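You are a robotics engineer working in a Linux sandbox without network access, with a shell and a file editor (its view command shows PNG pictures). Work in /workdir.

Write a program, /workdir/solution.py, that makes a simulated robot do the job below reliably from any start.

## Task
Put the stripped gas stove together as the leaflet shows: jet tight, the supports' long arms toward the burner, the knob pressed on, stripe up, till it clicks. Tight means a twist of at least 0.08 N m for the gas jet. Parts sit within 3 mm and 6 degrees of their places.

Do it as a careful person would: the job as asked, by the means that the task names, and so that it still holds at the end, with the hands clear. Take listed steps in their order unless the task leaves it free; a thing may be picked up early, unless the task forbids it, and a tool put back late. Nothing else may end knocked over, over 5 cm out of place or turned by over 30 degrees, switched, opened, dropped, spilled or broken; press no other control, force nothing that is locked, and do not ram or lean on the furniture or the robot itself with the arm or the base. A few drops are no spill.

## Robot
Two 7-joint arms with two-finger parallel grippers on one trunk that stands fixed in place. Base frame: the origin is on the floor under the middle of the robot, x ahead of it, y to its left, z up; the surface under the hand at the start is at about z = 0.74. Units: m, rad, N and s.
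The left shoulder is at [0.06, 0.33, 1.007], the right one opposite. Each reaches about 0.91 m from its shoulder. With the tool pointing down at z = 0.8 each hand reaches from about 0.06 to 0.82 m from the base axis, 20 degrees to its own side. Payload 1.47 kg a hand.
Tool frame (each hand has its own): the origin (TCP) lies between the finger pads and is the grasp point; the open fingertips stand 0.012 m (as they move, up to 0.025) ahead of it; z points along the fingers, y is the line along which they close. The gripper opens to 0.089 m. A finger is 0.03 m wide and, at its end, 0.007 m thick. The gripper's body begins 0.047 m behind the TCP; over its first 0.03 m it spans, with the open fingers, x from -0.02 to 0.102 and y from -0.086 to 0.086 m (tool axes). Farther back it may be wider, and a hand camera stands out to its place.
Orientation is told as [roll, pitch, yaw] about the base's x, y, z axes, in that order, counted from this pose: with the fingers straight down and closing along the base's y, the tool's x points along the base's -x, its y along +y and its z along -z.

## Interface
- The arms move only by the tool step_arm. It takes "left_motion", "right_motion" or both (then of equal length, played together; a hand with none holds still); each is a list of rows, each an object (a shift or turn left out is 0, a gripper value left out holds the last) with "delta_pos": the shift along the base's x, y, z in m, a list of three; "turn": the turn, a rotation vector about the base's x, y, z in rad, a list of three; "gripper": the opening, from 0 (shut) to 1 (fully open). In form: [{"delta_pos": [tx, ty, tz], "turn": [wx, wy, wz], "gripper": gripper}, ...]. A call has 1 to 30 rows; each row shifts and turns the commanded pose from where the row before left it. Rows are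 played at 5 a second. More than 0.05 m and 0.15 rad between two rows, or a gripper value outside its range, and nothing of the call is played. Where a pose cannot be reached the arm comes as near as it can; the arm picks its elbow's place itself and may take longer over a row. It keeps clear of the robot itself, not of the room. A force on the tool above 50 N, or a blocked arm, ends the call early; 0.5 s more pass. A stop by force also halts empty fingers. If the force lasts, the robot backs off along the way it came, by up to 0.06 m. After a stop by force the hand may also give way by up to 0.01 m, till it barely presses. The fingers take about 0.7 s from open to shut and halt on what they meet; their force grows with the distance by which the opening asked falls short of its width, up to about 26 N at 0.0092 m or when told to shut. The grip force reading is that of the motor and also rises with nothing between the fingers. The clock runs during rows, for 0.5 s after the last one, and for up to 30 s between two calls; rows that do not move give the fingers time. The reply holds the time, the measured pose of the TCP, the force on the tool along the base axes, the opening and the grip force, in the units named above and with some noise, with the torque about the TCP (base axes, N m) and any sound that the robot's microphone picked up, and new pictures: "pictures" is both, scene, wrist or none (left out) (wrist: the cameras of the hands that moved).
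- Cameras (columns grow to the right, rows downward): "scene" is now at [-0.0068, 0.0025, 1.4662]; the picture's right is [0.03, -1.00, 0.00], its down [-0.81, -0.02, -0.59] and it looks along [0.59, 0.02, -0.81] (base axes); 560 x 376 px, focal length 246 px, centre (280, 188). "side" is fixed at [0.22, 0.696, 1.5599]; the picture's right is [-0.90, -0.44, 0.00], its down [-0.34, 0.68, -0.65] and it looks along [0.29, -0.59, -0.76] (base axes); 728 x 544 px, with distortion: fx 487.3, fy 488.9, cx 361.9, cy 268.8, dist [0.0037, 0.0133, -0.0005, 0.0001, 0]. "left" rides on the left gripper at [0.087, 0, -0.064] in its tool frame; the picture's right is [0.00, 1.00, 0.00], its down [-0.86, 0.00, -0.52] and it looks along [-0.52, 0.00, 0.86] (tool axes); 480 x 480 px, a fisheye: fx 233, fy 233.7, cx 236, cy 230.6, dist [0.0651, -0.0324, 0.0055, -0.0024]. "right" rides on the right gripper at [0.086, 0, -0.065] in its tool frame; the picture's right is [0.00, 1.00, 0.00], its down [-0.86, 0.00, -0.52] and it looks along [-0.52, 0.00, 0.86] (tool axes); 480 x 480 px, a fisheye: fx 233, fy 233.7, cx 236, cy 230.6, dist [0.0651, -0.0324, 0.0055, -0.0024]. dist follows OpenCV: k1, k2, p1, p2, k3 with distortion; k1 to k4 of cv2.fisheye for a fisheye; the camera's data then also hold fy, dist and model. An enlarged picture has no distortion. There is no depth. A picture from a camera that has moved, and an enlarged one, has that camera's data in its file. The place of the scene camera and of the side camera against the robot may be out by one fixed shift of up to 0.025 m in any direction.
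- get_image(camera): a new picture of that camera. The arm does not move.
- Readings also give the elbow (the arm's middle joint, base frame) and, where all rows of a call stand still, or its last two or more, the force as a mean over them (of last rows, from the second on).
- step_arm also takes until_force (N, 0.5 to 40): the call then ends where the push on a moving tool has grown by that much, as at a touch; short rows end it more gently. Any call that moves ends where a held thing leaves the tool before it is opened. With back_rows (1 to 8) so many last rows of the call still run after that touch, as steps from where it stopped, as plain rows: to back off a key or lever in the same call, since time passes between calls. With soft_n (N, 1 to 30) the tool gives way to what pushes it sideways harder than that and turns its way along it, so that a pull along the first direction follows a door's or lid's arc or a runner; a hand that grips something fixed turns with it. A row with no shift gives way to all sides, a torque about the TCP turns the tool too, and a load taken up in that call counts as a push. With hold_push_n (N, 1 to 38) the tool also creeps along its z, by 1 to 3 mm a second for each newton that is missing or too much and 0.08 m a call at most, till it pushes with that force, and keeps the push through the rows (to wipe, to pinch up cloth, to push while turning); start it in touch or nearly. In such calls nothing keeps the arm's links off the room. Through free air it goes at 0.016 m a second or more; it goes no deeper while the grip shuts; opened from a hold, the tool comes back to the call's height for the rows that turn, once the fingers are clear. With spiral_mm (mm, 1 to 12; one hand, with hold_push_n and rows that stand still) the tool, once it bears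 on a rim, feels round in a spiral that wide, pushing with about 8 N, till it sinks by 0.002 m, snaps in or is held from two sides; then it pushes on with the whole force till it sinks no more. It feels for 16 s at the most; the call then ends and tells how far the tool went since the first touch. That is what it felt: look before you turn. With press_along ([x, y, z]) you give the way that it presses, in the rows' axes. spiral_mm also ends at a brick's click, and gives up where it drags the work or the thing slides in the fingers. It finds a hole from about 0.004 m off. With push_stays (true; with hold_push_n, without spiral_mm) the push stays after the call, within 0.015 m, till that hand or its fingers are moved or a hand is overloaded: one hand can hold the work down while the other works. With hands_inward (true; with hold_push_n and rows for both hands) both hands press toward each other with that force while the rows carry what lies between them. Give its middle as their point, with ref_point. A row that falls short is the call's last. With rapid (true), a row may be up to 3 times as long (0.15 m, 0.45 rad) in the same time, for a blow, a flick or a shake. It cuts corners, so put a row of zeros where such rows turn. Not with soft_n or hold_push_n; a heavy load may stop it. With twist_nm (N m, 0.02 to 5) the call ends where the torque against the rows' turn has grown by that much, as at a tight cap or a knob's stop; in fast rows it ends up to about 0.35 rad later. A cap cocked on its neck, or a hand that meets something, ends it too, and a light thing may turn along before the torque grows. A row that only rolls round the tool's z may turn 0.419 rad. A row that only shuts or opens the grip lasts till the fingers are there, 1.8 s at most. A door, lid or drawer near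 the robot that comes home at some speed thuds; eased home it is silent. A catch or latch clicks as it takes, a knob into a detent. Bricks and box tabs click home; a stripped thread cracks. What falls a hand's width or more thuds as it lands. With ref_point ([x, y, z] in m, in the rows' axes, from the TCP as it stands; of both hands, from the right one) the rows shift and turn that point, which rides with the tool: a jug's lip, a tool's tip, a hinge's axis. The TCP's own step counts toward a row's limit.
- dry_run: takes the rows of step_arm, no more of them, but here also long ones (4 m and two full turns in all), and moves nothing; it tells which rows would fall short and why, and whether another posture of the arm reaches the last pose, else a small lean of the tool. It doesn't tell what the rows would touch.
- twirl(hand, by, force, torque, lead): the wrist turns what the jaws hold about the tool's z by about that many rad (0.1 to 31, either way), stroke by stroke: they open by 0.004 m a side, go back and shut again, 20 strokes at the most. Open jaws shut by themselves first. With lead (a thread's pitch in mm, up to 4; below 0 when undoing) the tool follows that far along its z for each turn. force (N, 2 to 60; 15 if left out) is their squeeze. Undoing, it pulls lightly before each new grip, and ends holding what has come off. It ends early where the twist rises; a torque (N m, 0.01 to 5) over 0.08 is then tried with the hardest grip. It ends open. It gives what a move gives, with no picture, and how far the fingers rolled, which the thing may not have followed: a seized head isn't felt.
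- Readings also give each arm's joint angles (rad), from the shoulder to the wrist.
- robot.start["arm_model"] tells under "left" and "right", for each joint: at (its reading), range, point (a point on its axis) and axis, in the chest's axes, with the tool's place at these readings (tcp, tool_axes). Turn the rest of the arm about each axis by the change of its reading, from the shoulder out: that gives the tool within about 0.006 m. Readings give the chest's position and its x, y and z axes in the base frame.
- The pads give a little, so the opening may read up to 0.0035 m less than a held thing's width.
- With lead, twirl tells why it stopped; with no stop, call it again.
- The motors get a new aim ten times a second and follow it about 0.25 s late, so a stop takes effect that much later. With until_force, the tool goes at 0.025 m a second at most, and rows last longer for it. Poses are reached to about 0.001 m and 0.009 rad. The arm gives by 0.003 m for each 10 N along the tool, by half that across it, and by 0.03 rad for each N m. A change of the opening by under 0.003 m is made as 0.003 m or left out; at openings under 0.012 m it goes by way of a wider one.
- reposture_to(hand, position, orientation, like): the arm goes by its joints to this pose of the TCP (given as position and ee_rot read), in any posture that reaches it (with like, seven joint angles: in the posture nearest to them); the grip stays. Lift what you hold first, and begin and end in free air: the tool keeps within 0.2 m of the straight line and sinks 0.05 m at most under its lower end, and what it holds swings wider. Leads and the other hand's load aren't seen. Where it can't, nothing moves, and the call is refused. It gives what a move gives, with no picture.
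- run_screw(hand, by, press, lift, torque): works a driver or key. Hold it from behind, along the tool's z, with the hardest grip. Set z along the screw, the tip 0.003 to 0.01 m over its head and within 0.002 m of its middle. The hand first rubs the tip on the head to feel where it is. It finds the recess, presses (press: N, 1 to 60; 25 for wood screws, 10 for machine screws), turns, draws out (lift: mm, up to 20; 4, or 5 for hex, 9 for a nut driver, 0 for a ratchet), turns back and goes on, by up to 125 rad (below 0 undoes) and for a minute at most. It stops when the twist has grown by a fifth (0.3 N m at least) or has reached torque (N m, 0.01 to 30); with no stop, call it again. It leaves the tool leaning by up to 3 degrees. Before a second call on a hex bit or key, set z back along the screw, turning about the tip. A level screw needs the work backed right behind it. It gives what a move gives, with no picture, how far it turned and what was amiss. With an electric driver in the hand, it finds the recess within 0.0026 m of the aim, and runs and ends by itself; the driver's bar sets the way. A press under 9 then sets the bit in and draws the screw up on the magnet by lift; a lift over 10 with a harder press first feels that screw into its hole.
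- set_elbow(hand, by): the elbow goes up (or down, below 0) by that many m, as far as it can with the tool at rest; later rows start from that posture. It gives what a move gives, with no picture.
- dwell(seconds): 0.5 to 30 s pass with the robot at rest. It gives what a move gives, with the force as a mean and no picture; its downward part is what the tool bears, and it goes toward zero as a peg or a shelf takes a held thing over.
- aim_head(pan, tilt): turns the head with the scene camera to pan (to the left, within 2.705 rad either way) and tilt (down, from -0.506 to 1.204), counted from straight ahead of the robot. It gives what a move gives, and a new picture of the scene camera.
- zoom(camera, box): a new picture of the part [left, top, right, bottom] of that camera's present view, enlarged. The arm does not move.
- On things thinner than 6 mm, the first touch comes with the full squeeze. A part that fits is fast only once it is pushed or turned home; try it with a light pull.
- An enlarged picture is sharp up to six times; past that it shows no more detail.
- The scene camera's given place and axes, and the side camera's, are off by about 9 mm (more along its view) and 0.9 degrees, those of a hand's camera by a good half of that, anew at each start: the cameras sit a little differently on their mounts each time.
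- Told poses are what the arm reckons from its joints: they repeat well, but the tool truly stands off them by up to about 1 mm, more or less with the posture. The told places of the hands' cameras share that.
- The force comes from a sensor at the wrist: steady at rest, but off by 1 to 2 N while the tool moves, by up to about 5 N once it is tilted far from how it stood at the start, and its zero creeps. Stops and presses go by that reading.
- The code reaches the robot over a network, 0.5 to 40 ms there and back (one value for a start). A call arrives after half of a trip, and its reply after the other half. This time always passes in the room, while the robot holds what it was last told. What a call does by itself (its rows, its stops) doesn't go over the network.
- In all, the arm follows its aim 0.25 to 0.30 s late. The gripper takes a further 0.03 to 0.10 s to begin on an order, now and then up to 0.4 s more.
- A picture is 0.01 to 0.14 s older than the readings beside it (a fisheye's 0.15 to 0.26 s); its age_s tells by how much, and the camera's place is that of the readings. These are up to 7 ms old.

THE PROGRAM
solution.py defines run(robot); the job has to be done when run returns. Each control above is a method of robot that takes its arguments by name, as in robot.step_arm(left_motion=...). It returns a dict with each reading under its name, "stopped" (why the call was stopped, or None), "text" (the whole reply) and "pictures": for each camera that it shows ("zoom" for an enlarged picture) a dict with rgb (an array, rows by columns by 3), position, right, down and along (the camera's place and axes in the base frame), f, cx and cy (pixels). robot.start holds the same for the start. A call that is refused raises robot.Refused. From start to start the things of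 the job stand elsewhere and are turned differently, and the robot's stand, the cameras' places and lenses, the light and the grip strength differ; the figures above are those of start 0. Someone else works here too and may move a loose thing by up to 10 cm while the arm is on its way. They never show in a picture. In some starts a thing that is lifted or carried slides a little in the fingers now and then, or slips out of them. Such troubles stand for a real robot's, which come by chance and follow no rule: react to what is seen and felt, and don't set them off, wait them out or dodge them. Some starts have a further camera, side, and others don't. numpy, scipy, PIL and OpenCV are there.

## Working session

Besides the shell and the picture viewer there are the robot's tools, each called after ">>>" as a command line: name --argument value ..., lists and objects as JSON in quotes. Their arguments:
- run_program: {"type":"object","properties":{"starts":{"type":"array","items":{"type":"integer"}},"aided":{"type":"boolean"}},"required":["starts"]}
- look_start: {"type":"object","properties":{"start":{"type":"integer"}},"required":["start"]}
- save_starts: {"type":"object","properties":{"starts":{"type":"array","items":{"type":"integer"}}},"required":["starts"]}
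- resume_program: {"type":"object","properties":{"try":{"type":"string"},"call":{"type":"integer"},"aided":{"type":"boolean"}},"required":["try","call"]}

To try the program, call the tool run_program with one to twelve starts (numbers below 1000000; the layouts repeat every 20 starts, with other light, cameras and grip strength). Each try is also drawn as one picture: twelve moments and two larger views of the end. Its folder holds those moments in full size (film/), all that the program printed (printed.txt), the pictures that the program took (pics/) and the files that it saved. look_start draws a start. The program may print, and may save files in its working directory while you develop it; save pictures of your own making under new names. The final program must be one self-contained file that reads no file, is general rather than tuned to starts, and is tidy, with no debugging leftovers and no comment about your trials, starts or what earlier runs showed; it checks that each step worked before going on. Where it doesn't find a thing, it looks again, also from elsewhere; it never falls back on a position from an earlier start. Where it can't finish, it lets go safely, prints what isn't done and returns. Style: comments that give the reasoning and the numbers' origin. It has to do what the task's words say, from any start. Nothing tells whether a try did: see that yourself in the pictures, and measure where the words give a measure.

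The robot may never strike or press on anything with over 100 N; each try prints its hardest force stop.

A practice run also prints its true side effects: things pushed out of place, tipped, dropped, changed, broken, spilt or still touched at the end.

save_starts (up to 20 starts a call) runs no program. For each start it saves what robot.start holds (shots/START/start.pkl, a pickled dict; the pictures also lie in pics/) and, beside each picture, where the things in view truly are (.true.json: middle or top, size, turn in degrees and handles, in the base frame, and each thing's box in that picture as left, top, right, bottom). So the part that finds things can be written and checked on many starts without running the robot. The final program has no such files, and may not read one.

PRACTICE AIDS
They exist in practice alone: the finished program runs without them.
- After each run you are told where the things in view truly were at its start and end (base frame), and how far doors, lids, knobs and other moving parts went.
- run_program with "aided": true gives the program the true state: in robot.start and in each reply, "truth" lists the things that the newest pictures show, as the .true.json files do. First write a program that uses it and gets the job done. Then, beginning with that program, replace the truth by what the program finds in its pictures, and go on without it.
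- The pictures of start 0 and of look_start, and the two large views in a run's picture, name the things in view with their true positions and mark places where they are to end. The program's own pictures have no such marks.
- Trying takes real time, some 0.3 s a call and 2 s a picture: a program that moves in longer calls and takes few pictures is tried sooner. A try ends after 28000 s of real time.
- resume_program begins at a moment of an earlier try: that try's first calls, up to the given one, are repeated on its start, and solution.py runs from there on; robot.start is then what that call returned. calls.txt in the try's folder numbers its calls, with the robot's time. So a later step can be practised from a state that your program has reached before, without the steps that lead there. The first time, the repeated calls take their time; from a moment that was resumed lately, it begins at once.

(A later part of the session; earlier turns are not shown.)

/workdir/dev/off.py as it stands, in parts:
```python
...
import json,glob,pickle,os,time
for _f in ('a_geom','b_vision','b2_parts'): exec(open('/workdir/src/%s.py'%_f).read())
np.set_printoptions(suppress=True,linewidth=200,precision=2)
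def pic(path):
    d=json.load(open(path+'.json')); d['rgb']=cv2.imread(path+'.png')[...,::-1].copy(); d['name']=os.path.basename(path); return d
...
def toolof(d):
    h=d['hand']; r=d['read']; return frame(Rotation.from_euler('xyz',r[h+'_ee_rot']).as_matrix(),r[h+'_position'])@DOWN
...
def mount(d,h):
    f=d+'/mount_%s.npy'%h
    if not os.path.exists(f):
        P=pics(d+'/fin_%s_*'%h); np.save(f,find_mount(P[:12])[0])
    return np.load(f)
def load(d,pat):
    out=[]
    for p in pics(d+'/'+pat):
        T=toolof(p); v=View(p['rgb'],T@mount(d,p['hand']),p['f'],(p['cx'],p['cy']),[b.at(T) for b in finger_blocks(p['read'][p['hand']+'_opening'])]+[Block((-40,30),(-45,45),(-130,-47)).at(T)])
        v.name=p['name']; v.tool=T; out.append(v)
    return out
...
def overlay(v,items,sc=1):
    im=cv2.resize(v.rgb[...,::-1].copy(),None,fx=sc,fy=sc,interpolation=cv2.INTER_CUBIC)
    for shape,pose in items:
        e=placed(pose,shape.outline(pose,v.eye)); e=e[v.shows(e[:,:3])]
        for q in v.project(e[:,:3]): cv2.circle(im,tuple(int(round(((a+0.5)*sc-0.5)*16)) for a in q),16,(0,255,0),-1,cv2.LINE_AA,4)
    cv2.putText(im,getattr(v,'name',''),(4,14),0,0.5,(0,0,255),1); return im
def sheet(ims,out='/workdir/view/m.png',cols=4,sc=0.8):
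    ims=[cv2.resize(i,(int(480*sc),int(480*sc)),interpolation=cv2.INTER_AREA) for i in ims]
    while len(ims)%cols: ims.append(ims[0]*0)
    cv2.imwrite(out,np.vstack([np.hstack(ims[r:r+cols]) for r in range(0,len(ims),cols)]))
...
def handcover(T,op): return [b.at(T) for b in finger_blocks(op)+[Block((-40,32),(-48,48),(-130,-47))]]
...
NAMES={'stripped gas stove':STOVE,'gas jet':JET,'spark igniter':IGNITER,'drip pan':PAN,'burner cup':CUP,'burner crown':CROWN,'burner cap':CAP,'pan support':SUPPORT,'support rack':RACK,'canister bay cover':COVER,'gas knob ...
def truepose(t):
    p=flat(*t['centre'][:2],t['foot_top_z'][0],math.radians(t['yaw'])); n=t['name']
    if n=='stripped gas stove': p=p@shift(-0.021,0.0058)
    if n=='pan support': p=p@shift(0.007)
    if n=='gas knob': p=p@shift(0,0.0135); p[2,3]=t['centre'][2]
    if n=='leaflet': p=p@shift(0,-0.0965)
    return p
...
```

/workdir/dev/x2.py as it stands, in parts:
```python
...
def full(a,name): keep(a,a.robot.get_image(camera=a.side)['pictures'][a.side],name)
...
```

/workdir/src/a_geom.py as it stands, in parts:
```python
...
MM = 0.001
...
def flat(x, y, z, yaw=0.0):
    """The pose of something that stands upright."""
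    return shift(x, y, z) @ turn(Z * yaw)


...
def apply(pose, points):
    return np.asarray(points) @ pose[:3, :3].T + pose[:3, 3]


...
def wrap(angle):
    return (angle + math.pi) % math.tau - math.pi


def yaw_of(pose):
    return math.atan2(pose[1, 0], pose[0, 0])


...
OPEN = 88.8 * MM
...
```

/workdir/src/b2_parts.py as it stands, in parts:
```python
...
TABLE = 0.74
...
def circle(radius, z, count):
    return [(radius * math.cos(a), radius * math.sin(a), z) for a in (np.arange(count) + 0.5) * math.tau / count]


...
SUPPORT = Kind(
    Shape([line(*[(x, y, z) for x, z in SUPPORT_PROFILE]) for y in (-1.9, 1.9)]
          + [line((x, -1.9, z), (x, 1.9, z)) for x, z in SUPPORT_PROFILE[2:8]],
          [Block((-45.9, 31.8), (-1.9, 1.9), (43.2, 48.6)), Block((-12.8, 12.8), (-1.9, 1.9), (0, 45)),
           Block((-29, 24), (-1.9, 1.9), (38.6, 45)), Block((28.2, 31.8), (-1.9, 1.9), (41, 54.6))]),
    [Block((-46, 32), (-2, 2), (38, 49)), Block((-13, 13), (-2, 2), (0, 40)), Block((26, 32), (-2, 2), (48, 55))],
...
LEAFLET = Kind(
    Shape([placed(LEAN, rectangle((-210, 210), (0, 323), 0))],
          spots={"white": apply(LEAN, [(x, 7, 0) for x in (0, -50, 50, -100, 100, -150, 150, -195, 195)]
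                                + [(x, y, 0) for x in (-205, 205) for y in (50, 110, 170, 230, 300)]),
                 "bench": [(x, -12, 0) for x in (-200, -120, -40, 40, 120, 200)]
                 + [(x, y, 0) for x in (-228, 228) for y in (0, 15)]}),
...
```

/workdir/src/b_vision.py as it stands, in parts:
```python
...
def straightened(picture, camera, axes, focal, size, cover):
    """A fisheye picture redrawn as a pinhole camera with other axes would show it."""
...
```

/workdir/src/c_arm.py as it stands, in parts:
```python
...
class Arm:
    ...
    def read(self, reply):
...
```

>>> run_program --starts '[100,101,102,103,104,105,106,107,108,109]' --aided true

```text
start 100: the program ran to its end; ended at 40 s after 60 calls; force stops 0; side effects: none; picture: runs/009_start100/film.png
truly, at the start (base frame, m): stripped gas stove middle [0.498, 0.086, 0.779], turned -174.0 degrees; spark igniter middle [0.364, 0.331, 0.78], turned -95.0 degrees; drip pan middle [0.605, 0.433, 0.754], turned -88.0 degrees; burner cup middle [0.735, -0.249, 0.766], turned 24.0 degrees; burner crown middle [0.375, 0.466, 0.756], turned -95.0 degrees; burner cap middle [0.566, -0.394, 0.748], turned -78.0 degrees; canister bay cover middle [0.543, -0.129, 0.753], turned -90.0 degrees; pan support middle [0.463, -0.253, 0.775], turned -82.0 degrees; pan support middle [0.503, -0.248, 0.775], turned -82.0 degrees; pan support middle [0.542, -0.242, 0.775], turned -82.0 degrees; pan support middle [0.582, -0.237, 0.775], turned -82.0 degrees; gas jet middle [0.368, 0.381, 0.757], turned -95.0 degrees; gas knob middle [0.387, -0.246, 0.768], turned -70.0 degrees; support rack middle [0.523, -0.252, 0.751], turned -82.0 degrees; knob rest middle [0.393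, -0.244, 0.746], turned -70.0 degrees; heat cover middle [0.592, -0.55, 0.751], turned -90.0 degrees
truly, at the end (base frame, m): stripped gas stove middle [0.498, 0.086, 0.779], turned -174.0 degrees; spark igniter middle [0.364, 0.331, 0.78], turned -95.0 degrees; drip pan middle [0.605, 0.433, 0.754], turned -88.0 degrees; burner cup middle [0.735, -0.249, 0.766], turned 24.0 degrees; burner crown middle [0.375, 0.466, 0.756], turned -95.0 degrees; burner cap middle [0.566, -0.394, 0.748], turned -78.0 degrees; canister bay cover middle [0.543, -0.129, 0.753], turned -90.0 degrees; pan support middle [0.463, -0.253, 0.775], turned -82.0 degrees; pan support middle [0.503, -0.248, 0.775], turned -82.0 degrees; pan support middle [0.542, -0.242, 0.775], turned -82.0 degrees; pan support middle [0.582, -0.237, 0.775], turned -82.0 degrees; gas jet middle [0.368, 0.381, 0.757], turned -95.0 degrees; gas knob middle [0.387, -0.246, 0.768], turned -70.0 degrees; burner parts board middle [0.37, 0.406, 0.753], turned -95.0 degrees; knob rest middle [0.393, -0.244, 0.746], turned -70.0 degrees; upper baking plate middle [0.42, -0.707, 0.766], turned -90.0 degrees

start 101: the program ran to its end; ended at 39 s after 56 calls; force stops 0; side effects: none; picture: runs/009_start101/film.png
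truly, at the start (base frame, m): stripped gas stove middle [0.481, 0.19, 0.779], turned -90.0 degrees; spark igniter middle [0.316, 0.452, 0.78], turned -87.0 degrees; drip pan middle [0.503, 0.507, 0.754], turned -90.0 degrees; burner cup middle [0.586, -0.317, 0.766], turned -8.0 degrees; burner crown middle [0.309, 0.587, 0.756], turned -87.0 degrees; burner cap middle [0.364, -0.251, 0.748], turned 148.0 degrees; canister bay cover middle [0.492, -0.045, 0.753], turned -90.0 degrees; pan support middle [0.561, -0.13, 0.775], turned -124.0 degrees; pan support middle [0.595, -0.153, 0.775], turned -124.0 degrees; pan support middle [0.628, -0.175, 0.775], turned -124.0 degrees; pan support middle [0.661, -0.197, 0.775], turned -124.0 degrees; gas jet middle [0.314, 0.502, 0.757], turned -87.0 degrees; gas knob middle [0.304, -0.147, 0.768], turned -87.0 degrees; knob rest middle [0.31, -0.146, 0.746], turned -87.0 degrees; support rack middle [0.607, -0.17, 0.751], turned -124.0 degrees; heat cover middle [0.542, -0.45, 0.751], turned -90.0 degrees
truly, at the end (base frame, m): stripped gas stove middle [0.481, 0.19, 0.779], turned -90.0 degrees; spark igniter middle [0.316, 0.452, 0.78], turned -87.0 degrees; drip pan middle [0.503, 0.507, 0.754], turned -90.0 degrees; burner cup middle [0.586, -0.317, 0.766], turned -8.0 degrees; burner crown middle [0.309, 0.587, 0.756], turned -87.0 degrees; burner cap middle [0.364, -0.251, 0.748], turned 148.0 degrees; canister bay cover middle [0.492, -0.045, 0.753], turned -90.0 degrees; pan support middle [0.561, -0.13, 0.775], turned -124.0 degrees; pan support middle [0.595, -0.153, 0.775], turned -124.0 degrees; pan support middle [0.628, -0.175, 0.775], turned -124.0 degrees; pan support middle [0.661, -0.197, 0.775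], turned -124.0 degrees; gas jet middle [0.314, 0.502, 0.757], turned -87.0 degrees; gas knob middle [0.304, -0.147, 0.768], turned -87.0 degrees; burner parts board middle [0.312, 0.527, 0.753], turned -87.0 degrees; upper baking plate middle [0.37, -0.607, 0.766], turned -90.0 degrees; heat cover middle [0.542, -0.45, 0.751], turned -90.0 degrees

start 102: the program ran to its end; ended at 38 s after 57 calls; force stops 0; side effects: none; picture: runs/009_start102/film.png
truly, at the start (base frame, m): stripped gas stove middle [0.481, 0.19, 0.779], turned -90.0 degrees; spark igniter middle [0.328, 0.429, 0.78], turned -98.0 degrees; drip pan middle [0.614, 0.499, 0.754], turned 85.0 degrees; burner cup middle [0.622, -0.291, 0.766], turned -5.0 degrees; burner crown middle [0.348, 0.562, 0.756], turned -98.0 degrees; burner cap middle [0.284, 0.045, 0.748], turned -56.0 degrees; canister bay cover middle [0.515, -0.051, 0.753], turned -90.0 degrees; pan support middle [0.423, -0.149, 0.775], turned -93.0 degrees; pan support middle [0.463, -0.152, 0.775], turned -93.0 degrees; pan support middle [0.503, -0.154, 0.775], turned -93.0 degrees; pan support middle [0.543, -0.156, 0.775], turned -93.0 degrees; gas jet middle [0.335, 0.478, 0.757], turned -98.0 degrees; gas knob middle [0.307, -0.164, 0.768], turned -64.0 degrees; knob rest middle [0.312, -0.162, 0.746], turned -64.0 degrees; support rack middle [0.482, -0.16, 0.751], turned -93.0 degrees; leaflet middle [0.807, 0.116, 0.873], turned -96.0 degrees
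truly, at the end (base frame, m): stripped gas stove middle [0.481, 0.19, 0.779], turned -90.0 degrees; spark igniter middle [0.328, 0.429, 0.78], turned -98.0 degrees; drip pan middle [0.614, 0.499, 0.754], turned 85.0 degrees; burner cup middle [0.622, -0.291, 0.766], turned -5.0 degrees; burner crown middle [0.348, 0.562, 0.756], turned -98.0 degrees; burner cap middle [0.284, 0.045, 0.748], turned -56.0 degrees; canister bay cover middle [0.515, -0.051, 0.753], turned -90.0 degrees; pan support middle [0.423, -0.149, 0.775], turned -93.0 degrees; pan support middle [0.463, -0.152, 0.775], turned -93.0 degrees; pan support middle [0.503, -0.154, 0.775], turned -93.0 degrees; pan support middle [0.543, -0.156, 0.775], turned -93.0 degrees; gas jet middle [0.335, 0.478, 0.757], turned -98.0 degrees; gas knob middle [0.307, -0.164, 0.768], turned -64.0 degrees; burner parts board middle [0.339, 0.503, 0.753], turned -98.0 degrees; upper baking plate middle [0.37, -0.607, 0.766], turned -90.0 degrees; heat cover middle [0.542, -0.45, 0.751], turned -90.0 degrees

start 103: the program ran to its end; ended at 42 s after 57 calls; force stops 0; side effects: none; picture: runs/009_start103/film.png
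truly, at the start (base frame, m): stripped gas stove middle [0.531, 0.14, 0.779], turned -90.0 degrees; spark igniter middle [0.388, 0.384, 0.78], turned -84.0 degrees; drip pan middle [0.59, 0.46, 0.754], turned -95.0 degrees; burner cup middle [0.699, -0.354, 0.766], turned -131.0 degrees; burner crown middle [0.373, 0.518, 0.756], turned -84.0 degrees; burner cap middle [0.436, -0.274, 0.748], turned 153.0 degrees; canister bay cover middle [0.586, -0.101, 0.753], turned 94.0 degrees; pan support middle [0.542, -0.223, 0.775], turned -90.0 degrees; pan support middle [0.582, -0.223, 0.775], turned -90.0 degrees; pan support middle [0.622, -0.223, 0.775], turned -90.0 degrees; pan support middle [0.662, -0.223, 0.775], turned -90.0 degrees; gas jet middle [0.382, 0.434, 0.757], turned -84.0 degrees; gas knob middle [0.387, -0.103, 0.768], turned -72.0 degrees; knob rest middle [0.392, -0.102, 0.746], turned -72.0 degrees; support rack middle [0.602, -0.23, 0.751], turned -90.0 degrees; leaflet middle [0.834, 0.242, 0.873], turned -92.0 degrees
truly, at the end (base frame, m): stripped gas stove middle [0.531, 0.14, 0.779], turned -90.0 degrees; spark igniter middle [0.388, 0.384, 0.78], turned -84.0 degrees; drip pan middle [0.59, 0.46, 0.754], turned -95.0 degrees; burner cup middle [0.699, -0.354, 0.766], turned -131.0 degrees; burner crown middle [0.373, 0.518, 0.756], turned -84.0 degrees; burner cap middle [0.436, -0.274, 0.748], turned 153.0 degrees; canister bay cover middle [0.586, -0.101, 0.753], turned 94.0 degrees; pan support middle [0.542, -0.223, 0.775], turned -90.0 degrees; pan support middle [0.582, -0.223, 0.775], turned -90.0 degrees; pan support middle [0.622, -0.223, 0.775], turned -90.0 degrees; pan support middle [0.662, -0.223, 0.775], turned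 -90.0 degrees; gas jet middle [0.382, 0.434, 0.757], turned -84.0 degrees; gas knob middle [0.387, -0.103, 0.768], turned -72.0 degrees; burner parts board middle [0.379, 0.458, 0.753], turned -84.0 degrees; upper baking plate middle [0.42, -0.657, 0.766], turned -90.0 degrees

start 104: the program ran to its end; ended at 41 s after 60 calls; force stops 0; side effects: none; picture: runs/009_start104/film.png
truly, at the start (base frame, m): stripped gas stove middle [0.581, 0.136, 0.779], turned -175.0 degrees; spark igniter middle [0.521, 0.363, 0.78], turned -94.0 degrees; drip pan middle [0.727, 0.45, 0.754], turned -109.0 degrees; burner cup middle [0.631, -0.351, 0.766], turned 173.0 degrees; burner crown middle [0.53, 0.498, 0.756], turned -94.0 degrees; burner cap middle [0.606, -0.257, 0.748], turned -37.0 degrees; canister bay cover middle [0.602, -0.088, 0.753], turned -90.0 degrees; pan support middle [0.735, -0.201, 0.775], turned -111.0 degrees; pan support middle [0.773, -0.215, 0.775], turned -111.0 degrees; pan support middle [0.81, -0.229, 0.775], turned -111.0 degrees; pan support middle [0.848, -0.243, 0.775], turned -111.0 degrees; gas jet middle [0.524, 0.413, 0.757], turned -94.0 degrees; gas knob middle [0.474, -0.197, 0.768], turned -72.0 degrees; knob rest middle [0.479, -0.195, 0.746], turned -72.0 degrees; upper baking plate middle [0.52, -0.657, 0.766], turned -90.0 degrees; heat cover middle [0.692, -0.5, 0.751], turned -90.0 degrees
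truly, at the end (base frame, m): stripped gas stove middle [0.581, 0.136, 0.779], turned -175.0 degrees; spark igniter middle [0.521, 0.363, 0.78], turned -94.0 degrees; drip pan middle [0.727, 0.45, 0.754], turned -109.0 degrees; burner cup middle [0.631, -0.351, 0.766], turned 173.0 degrees; burner crown middle [0.53, 0.498, 0.756], turned -94.0 degrees; burner cap middle [0.606, -0.257, 0.748], turned -37.0 degrees; canister bay cover middle [0.602, -0.088, 0.753], turned -90.0 degrees; pan support middle [0.735, -0.201, 0.775], turned -111.0 degrees; pan support middle [0.773, -0.215, 0.775], turned -111.0 degrees; pan support middle [0.81, -0.229, 0.775], turned -111.0 degrees; pan support middle [0.848, -0.243, 0.775], turned -111.0 degrees; gas jet middle [0.524, 0.413, 0.757], turned -94.0 degrees; gas knob middle [0.474, -0.197, 0.768], turned -72.0 degrees; burner parts board middle [0.526, 0.438, 0.753], turned -94.0 degrees; upper baking plate middle [0.52, -0.657, 0.766], turned -90.0 degrees; knob rest middle [0.479, -0.195, 0.746], turned -72.0 degrees

start 105: the program ran to its end; ended at 38 s after 55 calls; force stops 0; side effects: none; picture: runs/009_start105/film.png
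truly, at the start (base frame, m): stripped gas stove middle [0.481, 0.19, 0.779], turned -90.0 degrees; spark igniter middle [0.321, 0.421, 0.78], turned -88.0 degrees; drip pan middle [0.537, 0.508, 0.754], turned -10.0 degrees; burner cup middle [0.678, 0.066, 0.766], turned 93.0 degrees; burner crown middle [0.316, 0.556, 0.756], turned -88.0 degrees; burner cap middle [0.325, -0.023, 0.748], turned 88.0 degrees; canister bay cover middle [0.517, -0.048, 0.753], turned -94.0 degrees; pan support middle [0.566, -0.155, 0.775], turned -106.0 degrees; pan support middle [0.604, -0.166, 0.775], turned -106.0 degrees; pan support middle [0.643, -0.178, 0.775], turned -106.0 degrees; pan support middle [0.681, -0.189, 0.775], turned -106.0 degrees; gas jet middle [0.319, 0.471, 0.757], turned -88.0 degrees; gas knob middle [0.438, -0.153, 0.768], turned -76.0 degrees; knob rest middle [0.443, -0.151, 0.746], turned -76.0 degrees; support rack middle [0.621, -0.179, 0.751], turned -106.0 degrees; heat cover middle [0.542, -0.45, 0.751], turned -90.0 degrees
truly, at the end (base frame, m): stripped gas stove middle [0.481, 0.19, 0.779], turned -90.0 degrees; spark igniter middle [0.321, 0.421, 0.78], turned -88.0 degrees; drip pan middle [0.537, 0.508, 0.754], turned -10.0 degrees; burner cup middle [0.678, 0.066, 0.766], turned 93.0 degrees; burner crown middle [0.316, 0.556, 0.756], turned -88.0 degrees; burner cap middle [0.325, -0.023, 0.748], turned 88.0 degrees; canister bay cover middle [0.517, -0.048, 0.753], turned -94.0 degrees; pan support middle [0.566, -0.155, 0.775], turned -106.0 degrees; pan support middle [0.604, -0.166, 0.775], turned -106.0 degrees; pan support middle [0.643, -0.178, 0.775], turned -106.0 degrees; pan support middle [0.681, -0.189, 0.775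], turned -106.0 degrees; gas jet middle [0.319, 0.471, 0.757], turned -88.0 degrees; gas knob middle [0.438, -0.153, 0.768], turned -76.0 degrees; burner parts board middle [0.318, 0.496, 0.753], turned -88.0 degrees; upper baking plate middle [0.37, -0.607, 0.766], turned -90.0 degrees; heat cover middle [0.542, -0.45, 0.751], turned -90.0 degrees

start 106: the program ran to its end; ended at 37 s after 58 calls; force stops 0; side effects: none; picture: runs/009_start106/film.png
truly, at the start (base frame, m): stripped gas stove middle [0.531, 0.24, 0.779], turned -90.0 degrees; spark igniter middle [0.363, 0.484, 0.78], turned -92.0 degrees; drip pan middle [0.579, 0.555, 0.754], turned -80.0 degrees; burner cup middle [0.735, -0.042, 0.766], turned 1.0 degrees; burner crown middle [0.368, 0.619, 0.756], turned -92.0 degrees; burner cap middle [0.452, -0.252, 0.748], turned 130.0 degrees; canister bay cover middle [0.542, 0.005, 0.753], turned -90.0 degrees; pan support middle [0.606, -0.165, 0.775], turned -83.0 degrees; pan support middle [0.646, -0.16, 0.775], turned -83.0 degrees; pan support middle [0.686, -0.156, 0.775], turned -83.0 degrees; pan support middle [0.726, -0.151, 0.775], turned -83.0 degrees; gas jet middle [0.365, 0.534, 0.757], turned -92.0 degrees; gas knob middle [0.416, -0.086, 0.768], turned -98.0 degrees; knob rest middle [0.421, -0.087, 0.746], turned -98.0 degrees; support rack middle [0.667, -0.165, 0.751], turned -83.0 degrees; heat cover middle [0.592, -0.4, 0.751], turned -90.0 degrees
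truly, at the end (base frame, m): stripped gas stove middle [0.531, 0.24, 0.779], turned -90.0 degrees; spark igniter middle [0.363, 0.484, 0.78], turned -92.0 degrees; drip pan middle [0.579, 0.555, 0.754], turned -80.0 degrees; burner cup middle [0.735, -0.042, 0.766], turned 1.0 degrees; burner crown middle [0.368, 0.619, 0.756], turned -92.0 degrees; burner cap middle [0.452, -0.252, 0.748], turned 130.0 degrees; canister bay cover middle [0.542, 0.005, 0.753], turned -90.0 degrees; pan support middle [0.606, -0.165, 0.775], turned -83.0 degrees; pan support middle [0.646, -0.16, 0.775], turned -83.0 degrees; pan support middle [0.686, -0.156, 0.775], turned -83.0 degrees; pan support middle [0.726, -0.151, 0.775], turned -83.0 degrees; gas jet middle [0.365, 0.534, 0.757], turned -92.0 degrees; gas knob middle [0.416, -0.086, 0.768], turned -98.0 degrees; burner parts board middle [0.366, 0.559, 0.753], turned -92.0 degrees; upper baking plate middle [0.42, -0.557, 0.766], turned -90.0 degrees; heat cover middle [0.592, -0.4, 0.751], turned -90.0 degrees

start 107: the program ran to its end; ended at 38 s after 55 calls; force stops 0; side effects: none; picture: runs/009_start107/film.png
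truly, at the start (base frame, m): stripped gas stove middle [0.481, 0.19, 0.779], turned -90.0 degrees; spark igniter middle [0.334, 0.415, 0.78], turned -90.0 degrees; drip pan middle [0.527, 0.496, 0.754], turned -88.0 degrees; burner cup middle [0.354, -0.287, 0.766], turned 6.0 degrees; burner crown middle [0.334, 0.55, 0.756], turned -90.0 degrees; burner cap middle [0.454, -0.229, 0.748], turned -163.0 degrees; canister bay cover middle [0.699, -0.061, 0.753], turned -90.0 degrees; pan support middle [0.533, -0.192, 0.775], turned -86.0 degrees; pan support middle [0.573, -0.189, 0.775], turned -86.0 degrees; pan support middle [0.613, -0.186, 0.775], turned -86.0 degrees; pan support middle [0.653, -0.183, 0.775], turned -86.0 degrees; gas jet middle [0.334, 0.465, 0.757], turned -90.0 degrees; gas knob middle [0.347, -0.158, 0.768], turned -108.0 degrees; knob rest middle [0.352, -0.16, 0.746], turned -108.0 degrees; support rack middle [0.594, -0.195, 0.751], turned -86.0 degrees; leaflet middle [0.777, 0.236, 0.873], turned -94.0 degrees
truly, at the end (base frame, m): stripped gas stove middle [0.481, 0.19, 0.779], turned -90.0 degrees; spark igniter middle [0.334, 0.415, 0.78], turned -90.0 degrees; drip pan middle [0.527, 0.496, 0.754], turned -88.0 degrees; burner cup middle [0.354, -0.287, 0.766], turned 6.0 degrees; burner crown middle [0.334, 0.55, 0.756], turned -90.0 degrees; burner cap middle [0.454, -0.229, 0.748], turned -163.0 degrees; canister bay cover middle [0.699, -0.061, 0.753], turned -90.0 degrees; pan support middle [0.533, -0.192, 0.775], turned -86.0 degrees; pan support middle [0.573, -0.189, 0.775], turned -86.0 degrees; pan support middle [0.613, -0.186, 0.775], turned -86.0 degrees; pan support middle [0.653, -0.183, 0.775], turned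 -86.0 degrees; gas jet middle [0.334, 0.465, 0.757], turned -90.0 degrees; gas knob middle [0.347, -0.158, 0.768], turned -108.0 degrees; burner parts board middle [0.334, 0.49, 0.753], turned -90.0 degrees; upper baking plate middle [0.37, -0.607, 0.766], turned -90.0 degrees; heat cover middle [0.542, -0.45, 0.751], turned -90.0 degrees

start 108: the program ran to its end; ended at 38 s after 57 calls; force stops 0; side effects: none; picture: runs/009_start108/film.png
truly, at the start (base frame, m): stripped gas stove middle [0.481, 0.14, 0.779], turned -90.0 degrees; spark igniter middle [0.333, 0.395, 0.78], turned -88.0 degrees; drip pan middle [0.551, 0.458, 0.754], turned -86.0 degrees; burner cup middle [0.497, -0.333, 0.766], turned -23.0 degrees; burner crown middle [0.329, 0.53, 0.756], turned -88.0 degrees; burner cap middle [0.378, -0.311, 0.748], turned 163.0 degrees; canister bay cover middle [0.521, -0.107, 0.753], turned -90.0 degrees; pan support middle [0.524, -0.204, 0.775], turned -99.0 degrees; pan support middle [0.564, -0.21, 0.775], turned -99.0 degrees; pan support middle [0.603, -0.217, 0.775], turned -99.0 degrees; pan support middle [0.643, -0.223, 0.775], turned -99.0 degrees; gas jet middle [0.331, 0.445, 0.757], turned -88.0 degrees; gas knob middle [0.309, -0.116, 0.768], turned -86.0 degrees; knob rest middle [0.314, -0.116, 0.746], turned -86.0 degrees; support rack middle [0.583, -0.22, 0.751], turned -99.0 degrees; heat cover middle [0.542, -0.5, 0.751], turned -90.0 degrees
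truly, at the end (base frame, m): stripped gas stove middle [0.481, 0.14, 0.779], turned -90.0 degrees; spark igniter middle [0.333, 0.395, 0.78], turned -88.0 degrees; drip pan middle [0.551, 0.458, 0.754], turned -86.0 degrees; burner cup middle [0.497, -0.333, 0.766], turned -23.0 degrees; burner crown middle [0.329, 0.53, 0.756], turned -88.0 degrees; burner cap middle [0.378, -0.311, 0.748], turned 163.0 degrees; canister bay cover middle [0.521, -0.107, 0.753], turned -90.0 degrees; pan support middle [0.524, -0.204, 0.775], turned -99.0 degrees; pan support middle [0.564, -0.21, 0.775], turned -99.0 degrees; pan support middle [0.603, -0.217, 0.775], turned -99.0 degrees; pan support middle [0.643, -0.223, 0.775], turned -99.0 degrees; gas jet middle [0.331, 0.445, 0.757], turned -88.0 degrees; gas knob middle [0.309, -0.116, 0.768], turned -86.0 degrees; burner parts board middle [0.331, 0.47, 0.753], turned -88.0 degrees; upper baking plate middle [0.37, -0.657, 0.766], turned -90.0 degrees; heat cover middle [0.542, -0.5, 0.751], turned -90.0 degrees

start 109: the program ran to its end; ended at 39 s after 56 calls; force stops 0; side effects: none; picture: runs/009_start109/film.png
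truly, at the start (base frame, m): stripped gas stove middle [0.581, 0.19, 0.779], turned -90.0 degrees; spark igniter middle [0.418, 0.434, 0.78], turned -88.0 degrees; drip pan middle [0.624, 0.499, 0.754], turned 91.0 degrees; burner cup middle [0.422, -0.309, 0.766], turned -159.0 degrees; burner crown middle [0.412, 0.569, 0.756], turned -88.0 degrees; burner cap middle [0.479, -0.201, 0.748], turned 129.0 degrees; canister bay cover middle [0.658, -0.039, 0.753], turned -88.0 degrees; pan support middle [0.632, -0.163, 0.775], turned -98.0 degrees; pan support middle [0.671, -0.168, 0.775], turned -98.0 degrees; pan support middle [0.711, -0.174, 0.775], turned -98.0 degrees; pan support middle [0.751, -0.179, 0.775], turned -98.0 degrees; gas jet middle [0.416, 0.484, 0.757], turned -88.0 degrees; gas knob middle [0.42, -0.062, 0.768], turned -82.0 degrees; knob rest middle [0.426, -0.062, 0.746], turned -82.0 degrees; burner parts board middle [0.415, 0.509, 0.753], turned -88.0 degrees
truly, at the end (base frame, m): stripped gas stove middle [0.581, 0.19, 0.779], turned -90.0 degrees; spark igniter middle [0.418, 0.434, 0.78], turned -88.0 degrees; drip pan middle [0.624, 0.499, 0.754], turned 91.0 degrees; burner cup middle [0.422, -0.309, 0.766], turned -159.0 degrees; burner crown middle [0.412, 0.569, 0.756], turned -88.0 degrees; burner cap middle [0.479, -0.201, 0.748], turned 129.0 degrees; canister bay cover middle [0.658, -0.039, 0.753], turned -88.0 degrees; pan support middle [0.632, -0.163, 0.775], turned -98.0 degrees; pan support middle [0.671, -0.168, 0.775], turned -98.0 degrees; pan support middle [0.711, -0.174, 0.775], turned -98.0 degrees; pan support middle [0.751, -0.179, 0.775], turned -98.0 degrees; gas jet middle [0.416, 0.484, 0.757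], turned -88.0 degrees; gas knob middle [0.42, -0.062, 0.768], turned -82.0 degrees; burner parts board middle [0.415, 0.509, 0.753], turned -88.0 degrees; upper baking plate middle [0.47, -0.607, 0.766], turned -90.0 degrees
```

```bash
cd /workdir; export OMP_NUM_THREADS=1; cat runs/009_start100/log.txt; cat >> dev/off.py <<'E'
NADIR=np.array([[0,-1,0],[-1,0,0],[0,0,-1.]])
def surveyview(d,name,f=260,size=760):
    p=pic(d+'/'+name); T=toolof(p)
    v=straightened(p,T@mount(d,p['hand']),NADIR,f,size,handcover(T,OPEN)); v.name=d[-3:]+name; v.tool=T; return v
def runtruth(d):
    T={}
    for t in pickle.load(open(d+'/allt.pkl','rb'))+pickle.load(open(d+'/start.pkl','rb'))['truth']:
        if t['name'] in NAMES: T[t['name'],tuple(t['centre'])]=t
    return [(t['name'],truepose(t)) for t in T.values()]
E
cat > dev/t9.py <<'E'
exec(open('/workdir/dev/off.py').read())
d='/workdir/runs/009_start107'
ims=[]
for h in('left','right'):
    for k in range(4):
        v=surveyview(d,'sv_%s%d'%(h,k)); v.rgb=v.rgb.copy(); v.rgb[~v.valid]//=3; ims.append(overlay(v,[]))
sheet(ims,sc=0.95)
for s in range(100,110): print(s,[(p[:2,3],math.degrees(yaw_of(p))) for n,p in runtruth('/workdir/runs/009_start%d'%s) if n=='leaflet'])
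E
python3 dev/t9.py
```

```text
right 0.3 -0.42 [ True] [-0.623 -1.211  0.009  2.7    0.319  1.236 -0.66 ] 4.1 None
left 0.3 0.5 [ True] [-0.941 -0.97   0.019  2.595  0.45   1.222 -1.023] 7.7 None
left 0.3 0.5 [ True] [-0.909 -0.97   0.     2.597  0.429  1.211 -1.002] 1.8999999999999995 None
left 0.55 0.45 [ True] [-0.291 -0.272  0.005  2.189  0.215  0.735 -0.408] 3.0999999999999996 None
left 0.55 0.15 [ True] [ 0.417 -0.199  0.     2.11  -0.288  0.773  0.578] 3.8000000000000007 None
left 0.3 0.18 [ True] [ 0.813 -1.04   0.023  2.632 -0.382  1.206  0.908] 3.6000000000000014 None
left 0.3 0.5 [ True] [-0.939 -0.97   0.016  2.595  0.454  1.222 -1.019] 4.0 None
right 0.3 -0.3 [ True] [ 0.234 -1.326 -0.003  2.742 -0.126  1.222  0.241] 22.9 None
right 0.55 -0.3 [ True] [ 0.084 -0.332 -0.009  2.251 -0.061  0.705  0.106] 3.1999999999999993 None
right 0.55 -0.05 [ True] [ 0.553 -0.03   0.056  1.916 -0.379  0.855  0.798] 3.099999999999998 None
right 0.3 -0.05 [ True] [ 1.166 -0.599 -0.031  2.375 -0.525  1.183  1.293] 2.700000000000003 None
right 0.3 -0.42 [ True] [-0.625 -1.215  0.012  2.7    0.319  1.236 -0.658] 4.200000000000003 None
100 [(array([0.75, 0.13]), -94.0)]
101 [(array([0.65, 0.24]), -93.0)]
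102 [(array([0.71, 0.13]), -96.00000000000001)]
103 [(array([0.74, 0.25]), -92.0)]
104 []
105 [(array([0.74, 0.18]), -89.99999999999999)]
106 [(array([0.75, 0.27]), -91.0)]
107 [(array([0.68, 0.24]), -94.0)]
108 [(array([0.69, 0.17]), -89.99999999999999)]
109 [(array([0.81, 0.25]), -84.0)]
```

View /workdir/view/m.png

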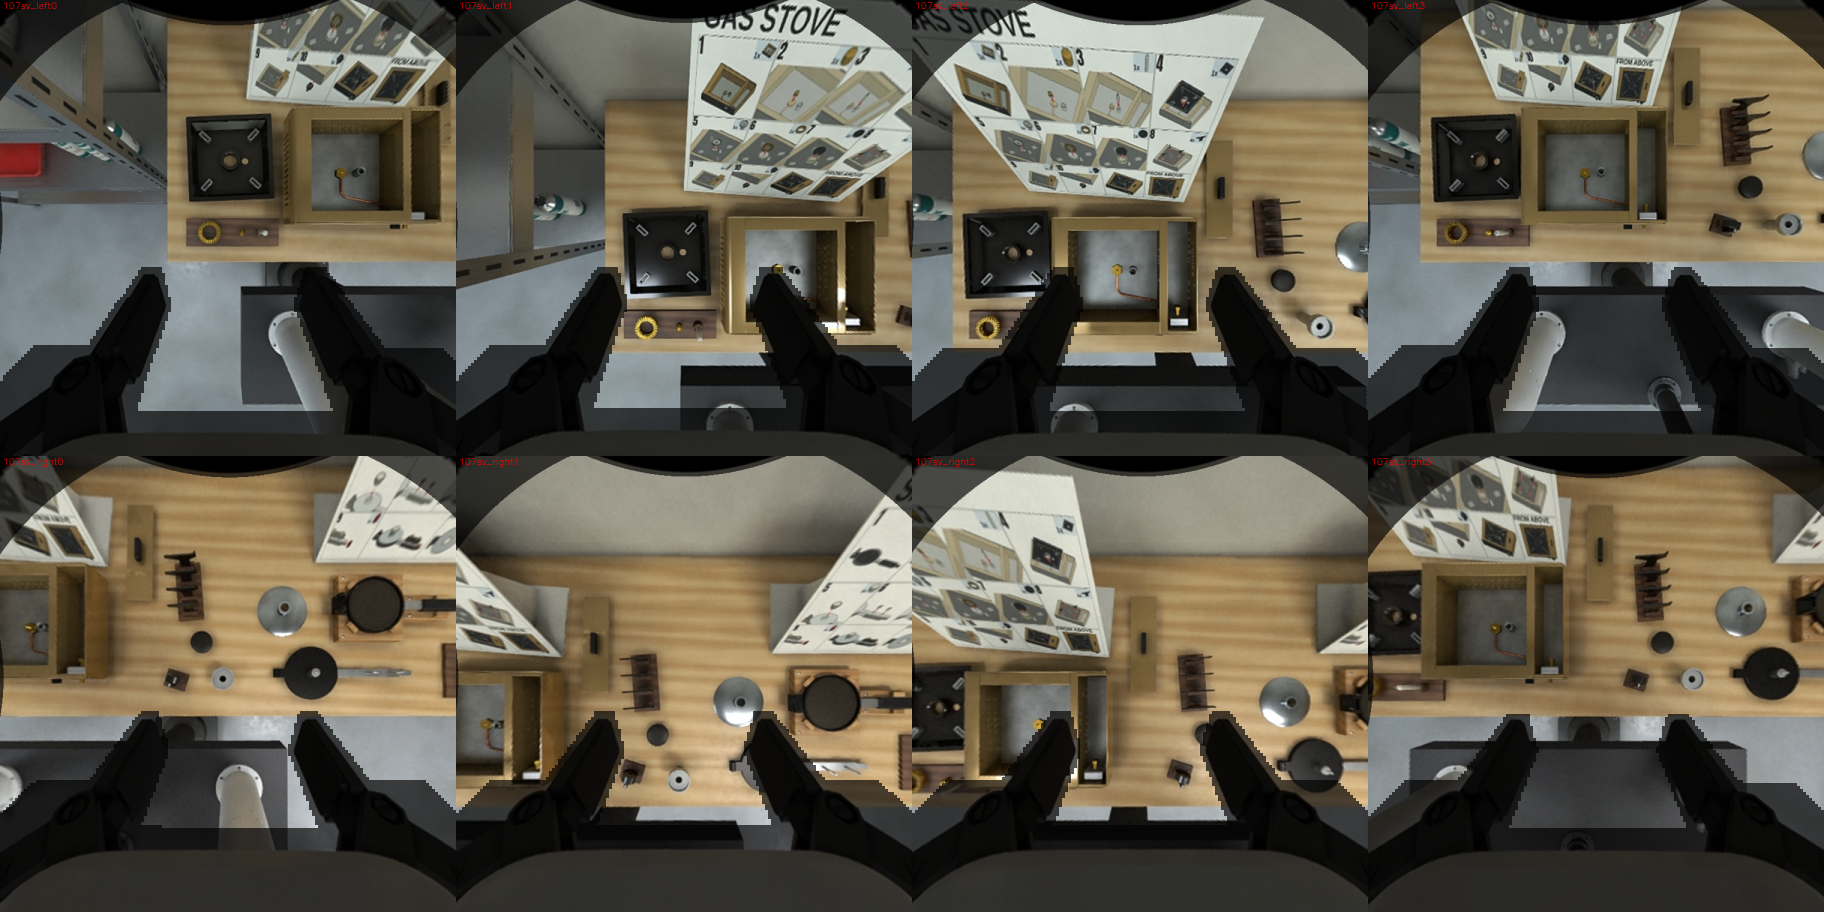

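```bash
cd /workdir; export OMP_NUM_THREADS=1; cat > src/b1_colour.py <<'E'


# ---------------------------------------------------------------------------
# Finding a thing anywhere on the bench: its spots of known colour are slid over
# a wide picture. Colours are logs of ratios to the bench's own wood, which
# cancels each camera's brightness and cast.
# ---------------------------------------------------------------------------

COLOURS = {  # limits of: lightness, blue over red, green over red
    "wood": ((-0.8, 0.5), (-0.25, 0.2), (-0.08, 0.09)),
    "gold": ((-1.0, 0.7), (-0.4, 0.2), (-0.09, 0.1)),
    "brown": ((-2.2, -0.35), (-0.3, 0.45), (-0.4, 0.04)),
    "bench": ((-1.6, 0.5), (-0.3, 0.25), (-0.3, 0.08)),  # wood or brown
    "black": ((-5, -0.6), (-0.05, 2), (0.0, 1)),
    "grey": ((-1.2, 1.0), (0.2, 2), (0.05, 1)),
    "white": ((-0.7, 1.2), (0.12, 2), (0.02, 1)),
    "brass": ((-1.6, 0.8), (-3, -0.25), (-0.4, 0.2)),
}


def likenesses(view):
    """For each colour, how much each pixel is like it: 0 to 1."""
    rgb = cv2.GaussianBlur(view.rgb.astype(np.float32), (0, 0), 0.7)
    r, g, b = np.moveaxis(rgb, 2, 0)
    woody = rgb[view.valid & (b > 0.35 * r) & (b < 0.75 * r) & (g > 0.68 * r) & (g < 0.98 * r) & (r > 60)]
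    wood = np.median(woody[woody[:, 0] >= np.percentile(woody[:, 0], 30)], 0) if len(woody) else np.full(3, 128)
    r, g, b = np.moveaxis(np.log((rgb + 6) / (wood + 6)), 2, 0)
    features = (((r + g + b) / 3, 0.3), (b - r, 0.2), (g - r, 0.08))
    return {colour: view.valid * np.prod([np.clip(0.5 + np.minimum(value - low, high - value) / soft, 0, 1)
                                          for (value, soft), (low, high) in zip(features, limits)], 0)
            for colour, limits in COLOURS.items()}


def proposals(kind, view, likeness, count):
    """The likeliest poses, with scores, within 0.4 m of the spot under the camera."""
    step = float(np.clip(kind.shape.radius / 12, 2 * MM, 4 * MM))
    half = round(0.4 / step)
    pad = math.ceil(max(np.hypot(*spots.T[:2]).max() for spots in kind.shape.spots.values()) / step)
    turns = 1 if kind.ways == 0 else int(np.clip(pad * 3, 24, 90)) // kind.ways
    rasters, found = {}, []

    def raster(colour, z):
        """The colour's likeness, and whether it is seen, over the level plane at that height."""
        if (colour, z) not in rasters:
            corner = np.array([*view.eye[:2] - (half + pad) * step, z])
            local = np.array([step * Y, step * X, corner - view.eye]) @ view.camera[:3, :3]
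            warp = np.array([[view.focal, 0, view.centre[0]], [0, view.focal, view.centre[1]], [0, 0, 1]]) @ local.T
            rasters[colour, z] = cv2.warpPerspective(
                np.dstack([likeness[colour], view.valid]).astype(np.float32), warp, (2 * (half + pad) + 1,) * 2,
                flags=cv2.INTER_LINEAR | cv2.WARP_INVERSE_MAP)
        return rasters[colour, z]

    for height in kind.heights:
        best, yaws = np.zeros((2, 2 * half + 1, 2 * half + 1), np.float32)
        for yaw in np.arange(turns) * math.tau / turns / max(1, kind.ways):
            score = 1.0
            for colour, spots in kind.shape.spots.items():
                total = np.zeros((*best.shape, 2), np.float32)
                for x, y, z in apply(flat(0, 0, TABLE + height, yaw), spots):
                    i, j = pad + round(x / step), pad + round(y / step)
                    total += raster(colour, round(z, 3))[i:i + len(best), j:j + len(best)]
                score = score * total[..., 0] / np.maximum(total[..., 1], 0.8 * len(spots))
            yaws[score > best] = yaw
            best = np.maximum(best, score)
        for _ in range(count):
            i, j = np.unravel_index(best.argmax(), best.shape)
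            place = view.eye[:2] + (np.array([i, j]) - half) * step
            found.append((float(best[i, j]), flat(*place, TABLE + height, float(yaws[i, j]))))
            cv2.circle(best, (int(j), int(i)), max(6, pad // 2), 0, -1)
    return sorted(found, key=lambda entry: -entry[0])
E
sed -i "s/for _f in ('a_geom','b_vision','b2_parts')/for _f in ('a_geom','b_vision','b1_colour','b2_parts')/" dev/off.py
cat > dev/t10.py <<'E'
exec(open('/workdir/dev/off.py').read())
import sys
res={}; tt={}
for s in range(100,110):
    d='/workdir/runs/009_start%d'%s; T=runtruth(d)
    for nm in('sv_left0','sv_left3','sv_right0','sv_right3'):
        v=surveyview(d,nm); lk=likenesses(v)
        for n,kind in NAMES.items():
            if kind is SUPPORT: continue
            tp=[p for m,p in T if m==n]
            if not tp: continue
            tp=tp[0]; t0=time.time(); P=proposals(kind,v,lk,4); tt[n]=time.time()-t0
            def hit(p):
                a=abs(wrap((yaw_of(p)-yaw_of(tp))*kind.ways))
                return np.linalg.norm(p[:2,3]-tp[:2,3])<(0.03 if kind is LEAFLET else 0.012) and a<0.4
            tr=max([sc for sc,p in P if hit(p)],default=0); fa=max([sc for sc,p in P if np.linalg.norm(p[:2,3]-tp[:2,3])>0.03],default=0)
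            res.setdefault(n,{}).setdefault(s,[]).append((tr,fa,np.linalg.norm(tp[:2,3]-v.eye[:2])))
for n,r in res.items():
    print(n,'%.2fs'%tt[n])
    print('  best true ',np.array([max(x[0] for x in v) for v in r.values()]))
    print('  near true ',np.array([min(v,key=lambda x:x[2])[0] for v in r.values()]))
    print('  best false',np.array([max(x[1] for x in v) for v in r.values()]))
E
time python3 dev/t10.py
```

```text
stripped gas stove 0.07s
  best true  [1. 1. 0. 0. 1. 1. 0. 0. 1. 0.]
  near true  [1. 0. 0. 0. 1. 0. 0. 0. 0. 0.]
  best false [0.22 0.38 0.36 0.27 0.23 0.34 0.32 0.31 0.28 0.4 ]
gas jet 0.01s
  best true  [1.   0.94 1.   1.   1.   1.   1.   1.   1.   1.  ]
  near true  [1.   0.94 1.   1.   1.   1.   1.   1.   1.   1.  ]
  best false [0.9  0.97 0.95 1.   0.97 0.93 1.   0.99 0.95 1.  ]
spark igniter 0.01s
  best true  [0.83 0.76 0.85 0.83 0.83 0.92 0.92 0.85 0.76 0.83]
  near true  [0.83 0.76 0.75 0.81 0.83 0.72 0.92 0.83 0.76 0.83]
  best false [0.81 0.82 0.8  0.78 0.97 0.85 0.83 0.69 0.78 0.81]
drip pan 0.07s
  best true  [1.   0.93 0.98 0.98 0.98 0.96 0.98 1.   0.98 0.91]
  near true  [1.   0.93 0.98 0.98 0.98 0.96 0.98 1.   0.98 0.91]
  best false [0.52 0.51 0.51 0.51 0.57 0.52 0.52 0.54 0.5  0.49]
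burner cup 0.00s
  best true  [1.   1.   1.   1.   1.   0.79 1.   1.   1.   1.  ]
  near true  [1.   1.   1.   1.   1.   0.75 1.   1.   1.   0.99]
  best false [0.61 0.65 0.61 0.69 0.6  0.55 0.58 0.57 0.64 0.58]
burner crown 0.01s
  best true  [0.97 0.64 0.98 1.   1.   0.97 0.82 0.98 0.93 1.  ]
  near true  [0.96 0.47 0.9  1.   1.   0.81 0.82 0.86 0.85 1.  ]
  best false [0.43 0.5  0.5  0.53 0.66 0.51 0.5  0.5  0.45 0.55]
burner cap 0.00s
  best true  [0.99 1.   0.79 0.96 0.96 0.99 1.   1.   0.97 0.99]
  near true  [0.99 0.97 0.74 0.96 0.96 0.99 1.   1.   0.97 0.99]
  best false [0.56 0.86 0.7  0.64 0.53 0.75 0.66 0.68 0.63 0.68]
support rack 0.03s
  best true  [0.97 0.97 1.   0.92 0.   0.9  0.92 0.88 0.91 0.85]
  near true  [0.92 0.88 1.   0.92 0.   0.86 0.92 0.88 0.85 0.85]
  best false [0.86 0.87 0.89 0.79 0.81 0.9  0.85 0.84 0.93 0.81]
canister bay cover 0.02s
  best true  [1. 1. 1. 1. 1. 1. 1. 1. 1. 1.]
  near true  [0. 1. 0. 1. 1. 1. 0. 1. 1. 1.]
  best false [0.88 0.93 0.89 0.92 0.88 0.93 0.93 0.91 0.92 0.9 ]
gas knob 0.14s
  best true  [0.7  0.93 0.97 0.98 0.94 0.96 0.87 0.96 0.99 0.94]
  near true  [0.7  0.93 0.97 0.96 0.94 0.   0.78 0.96 0.99 0.79]
  best false [0.74 0.8  0.74 0.73 0.7  0.87 0.7  0.71 0.82 0.7 ]
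leaflet 0.07s
  best true  [0.62 0.71 0.92 0.86 0.77 0.85 0.85 0.92 0.  ]
  near true  [0.55 0.71 0.92 0.86 0.77 0.85 0.85 0.92 0.  ]
  best false [0.67 0.74 0.69 0.66 0.72 0.76 0.73 0.67 0.68]
real	0m26.558s
user	0m27.033s
sys	0m0.476s
```

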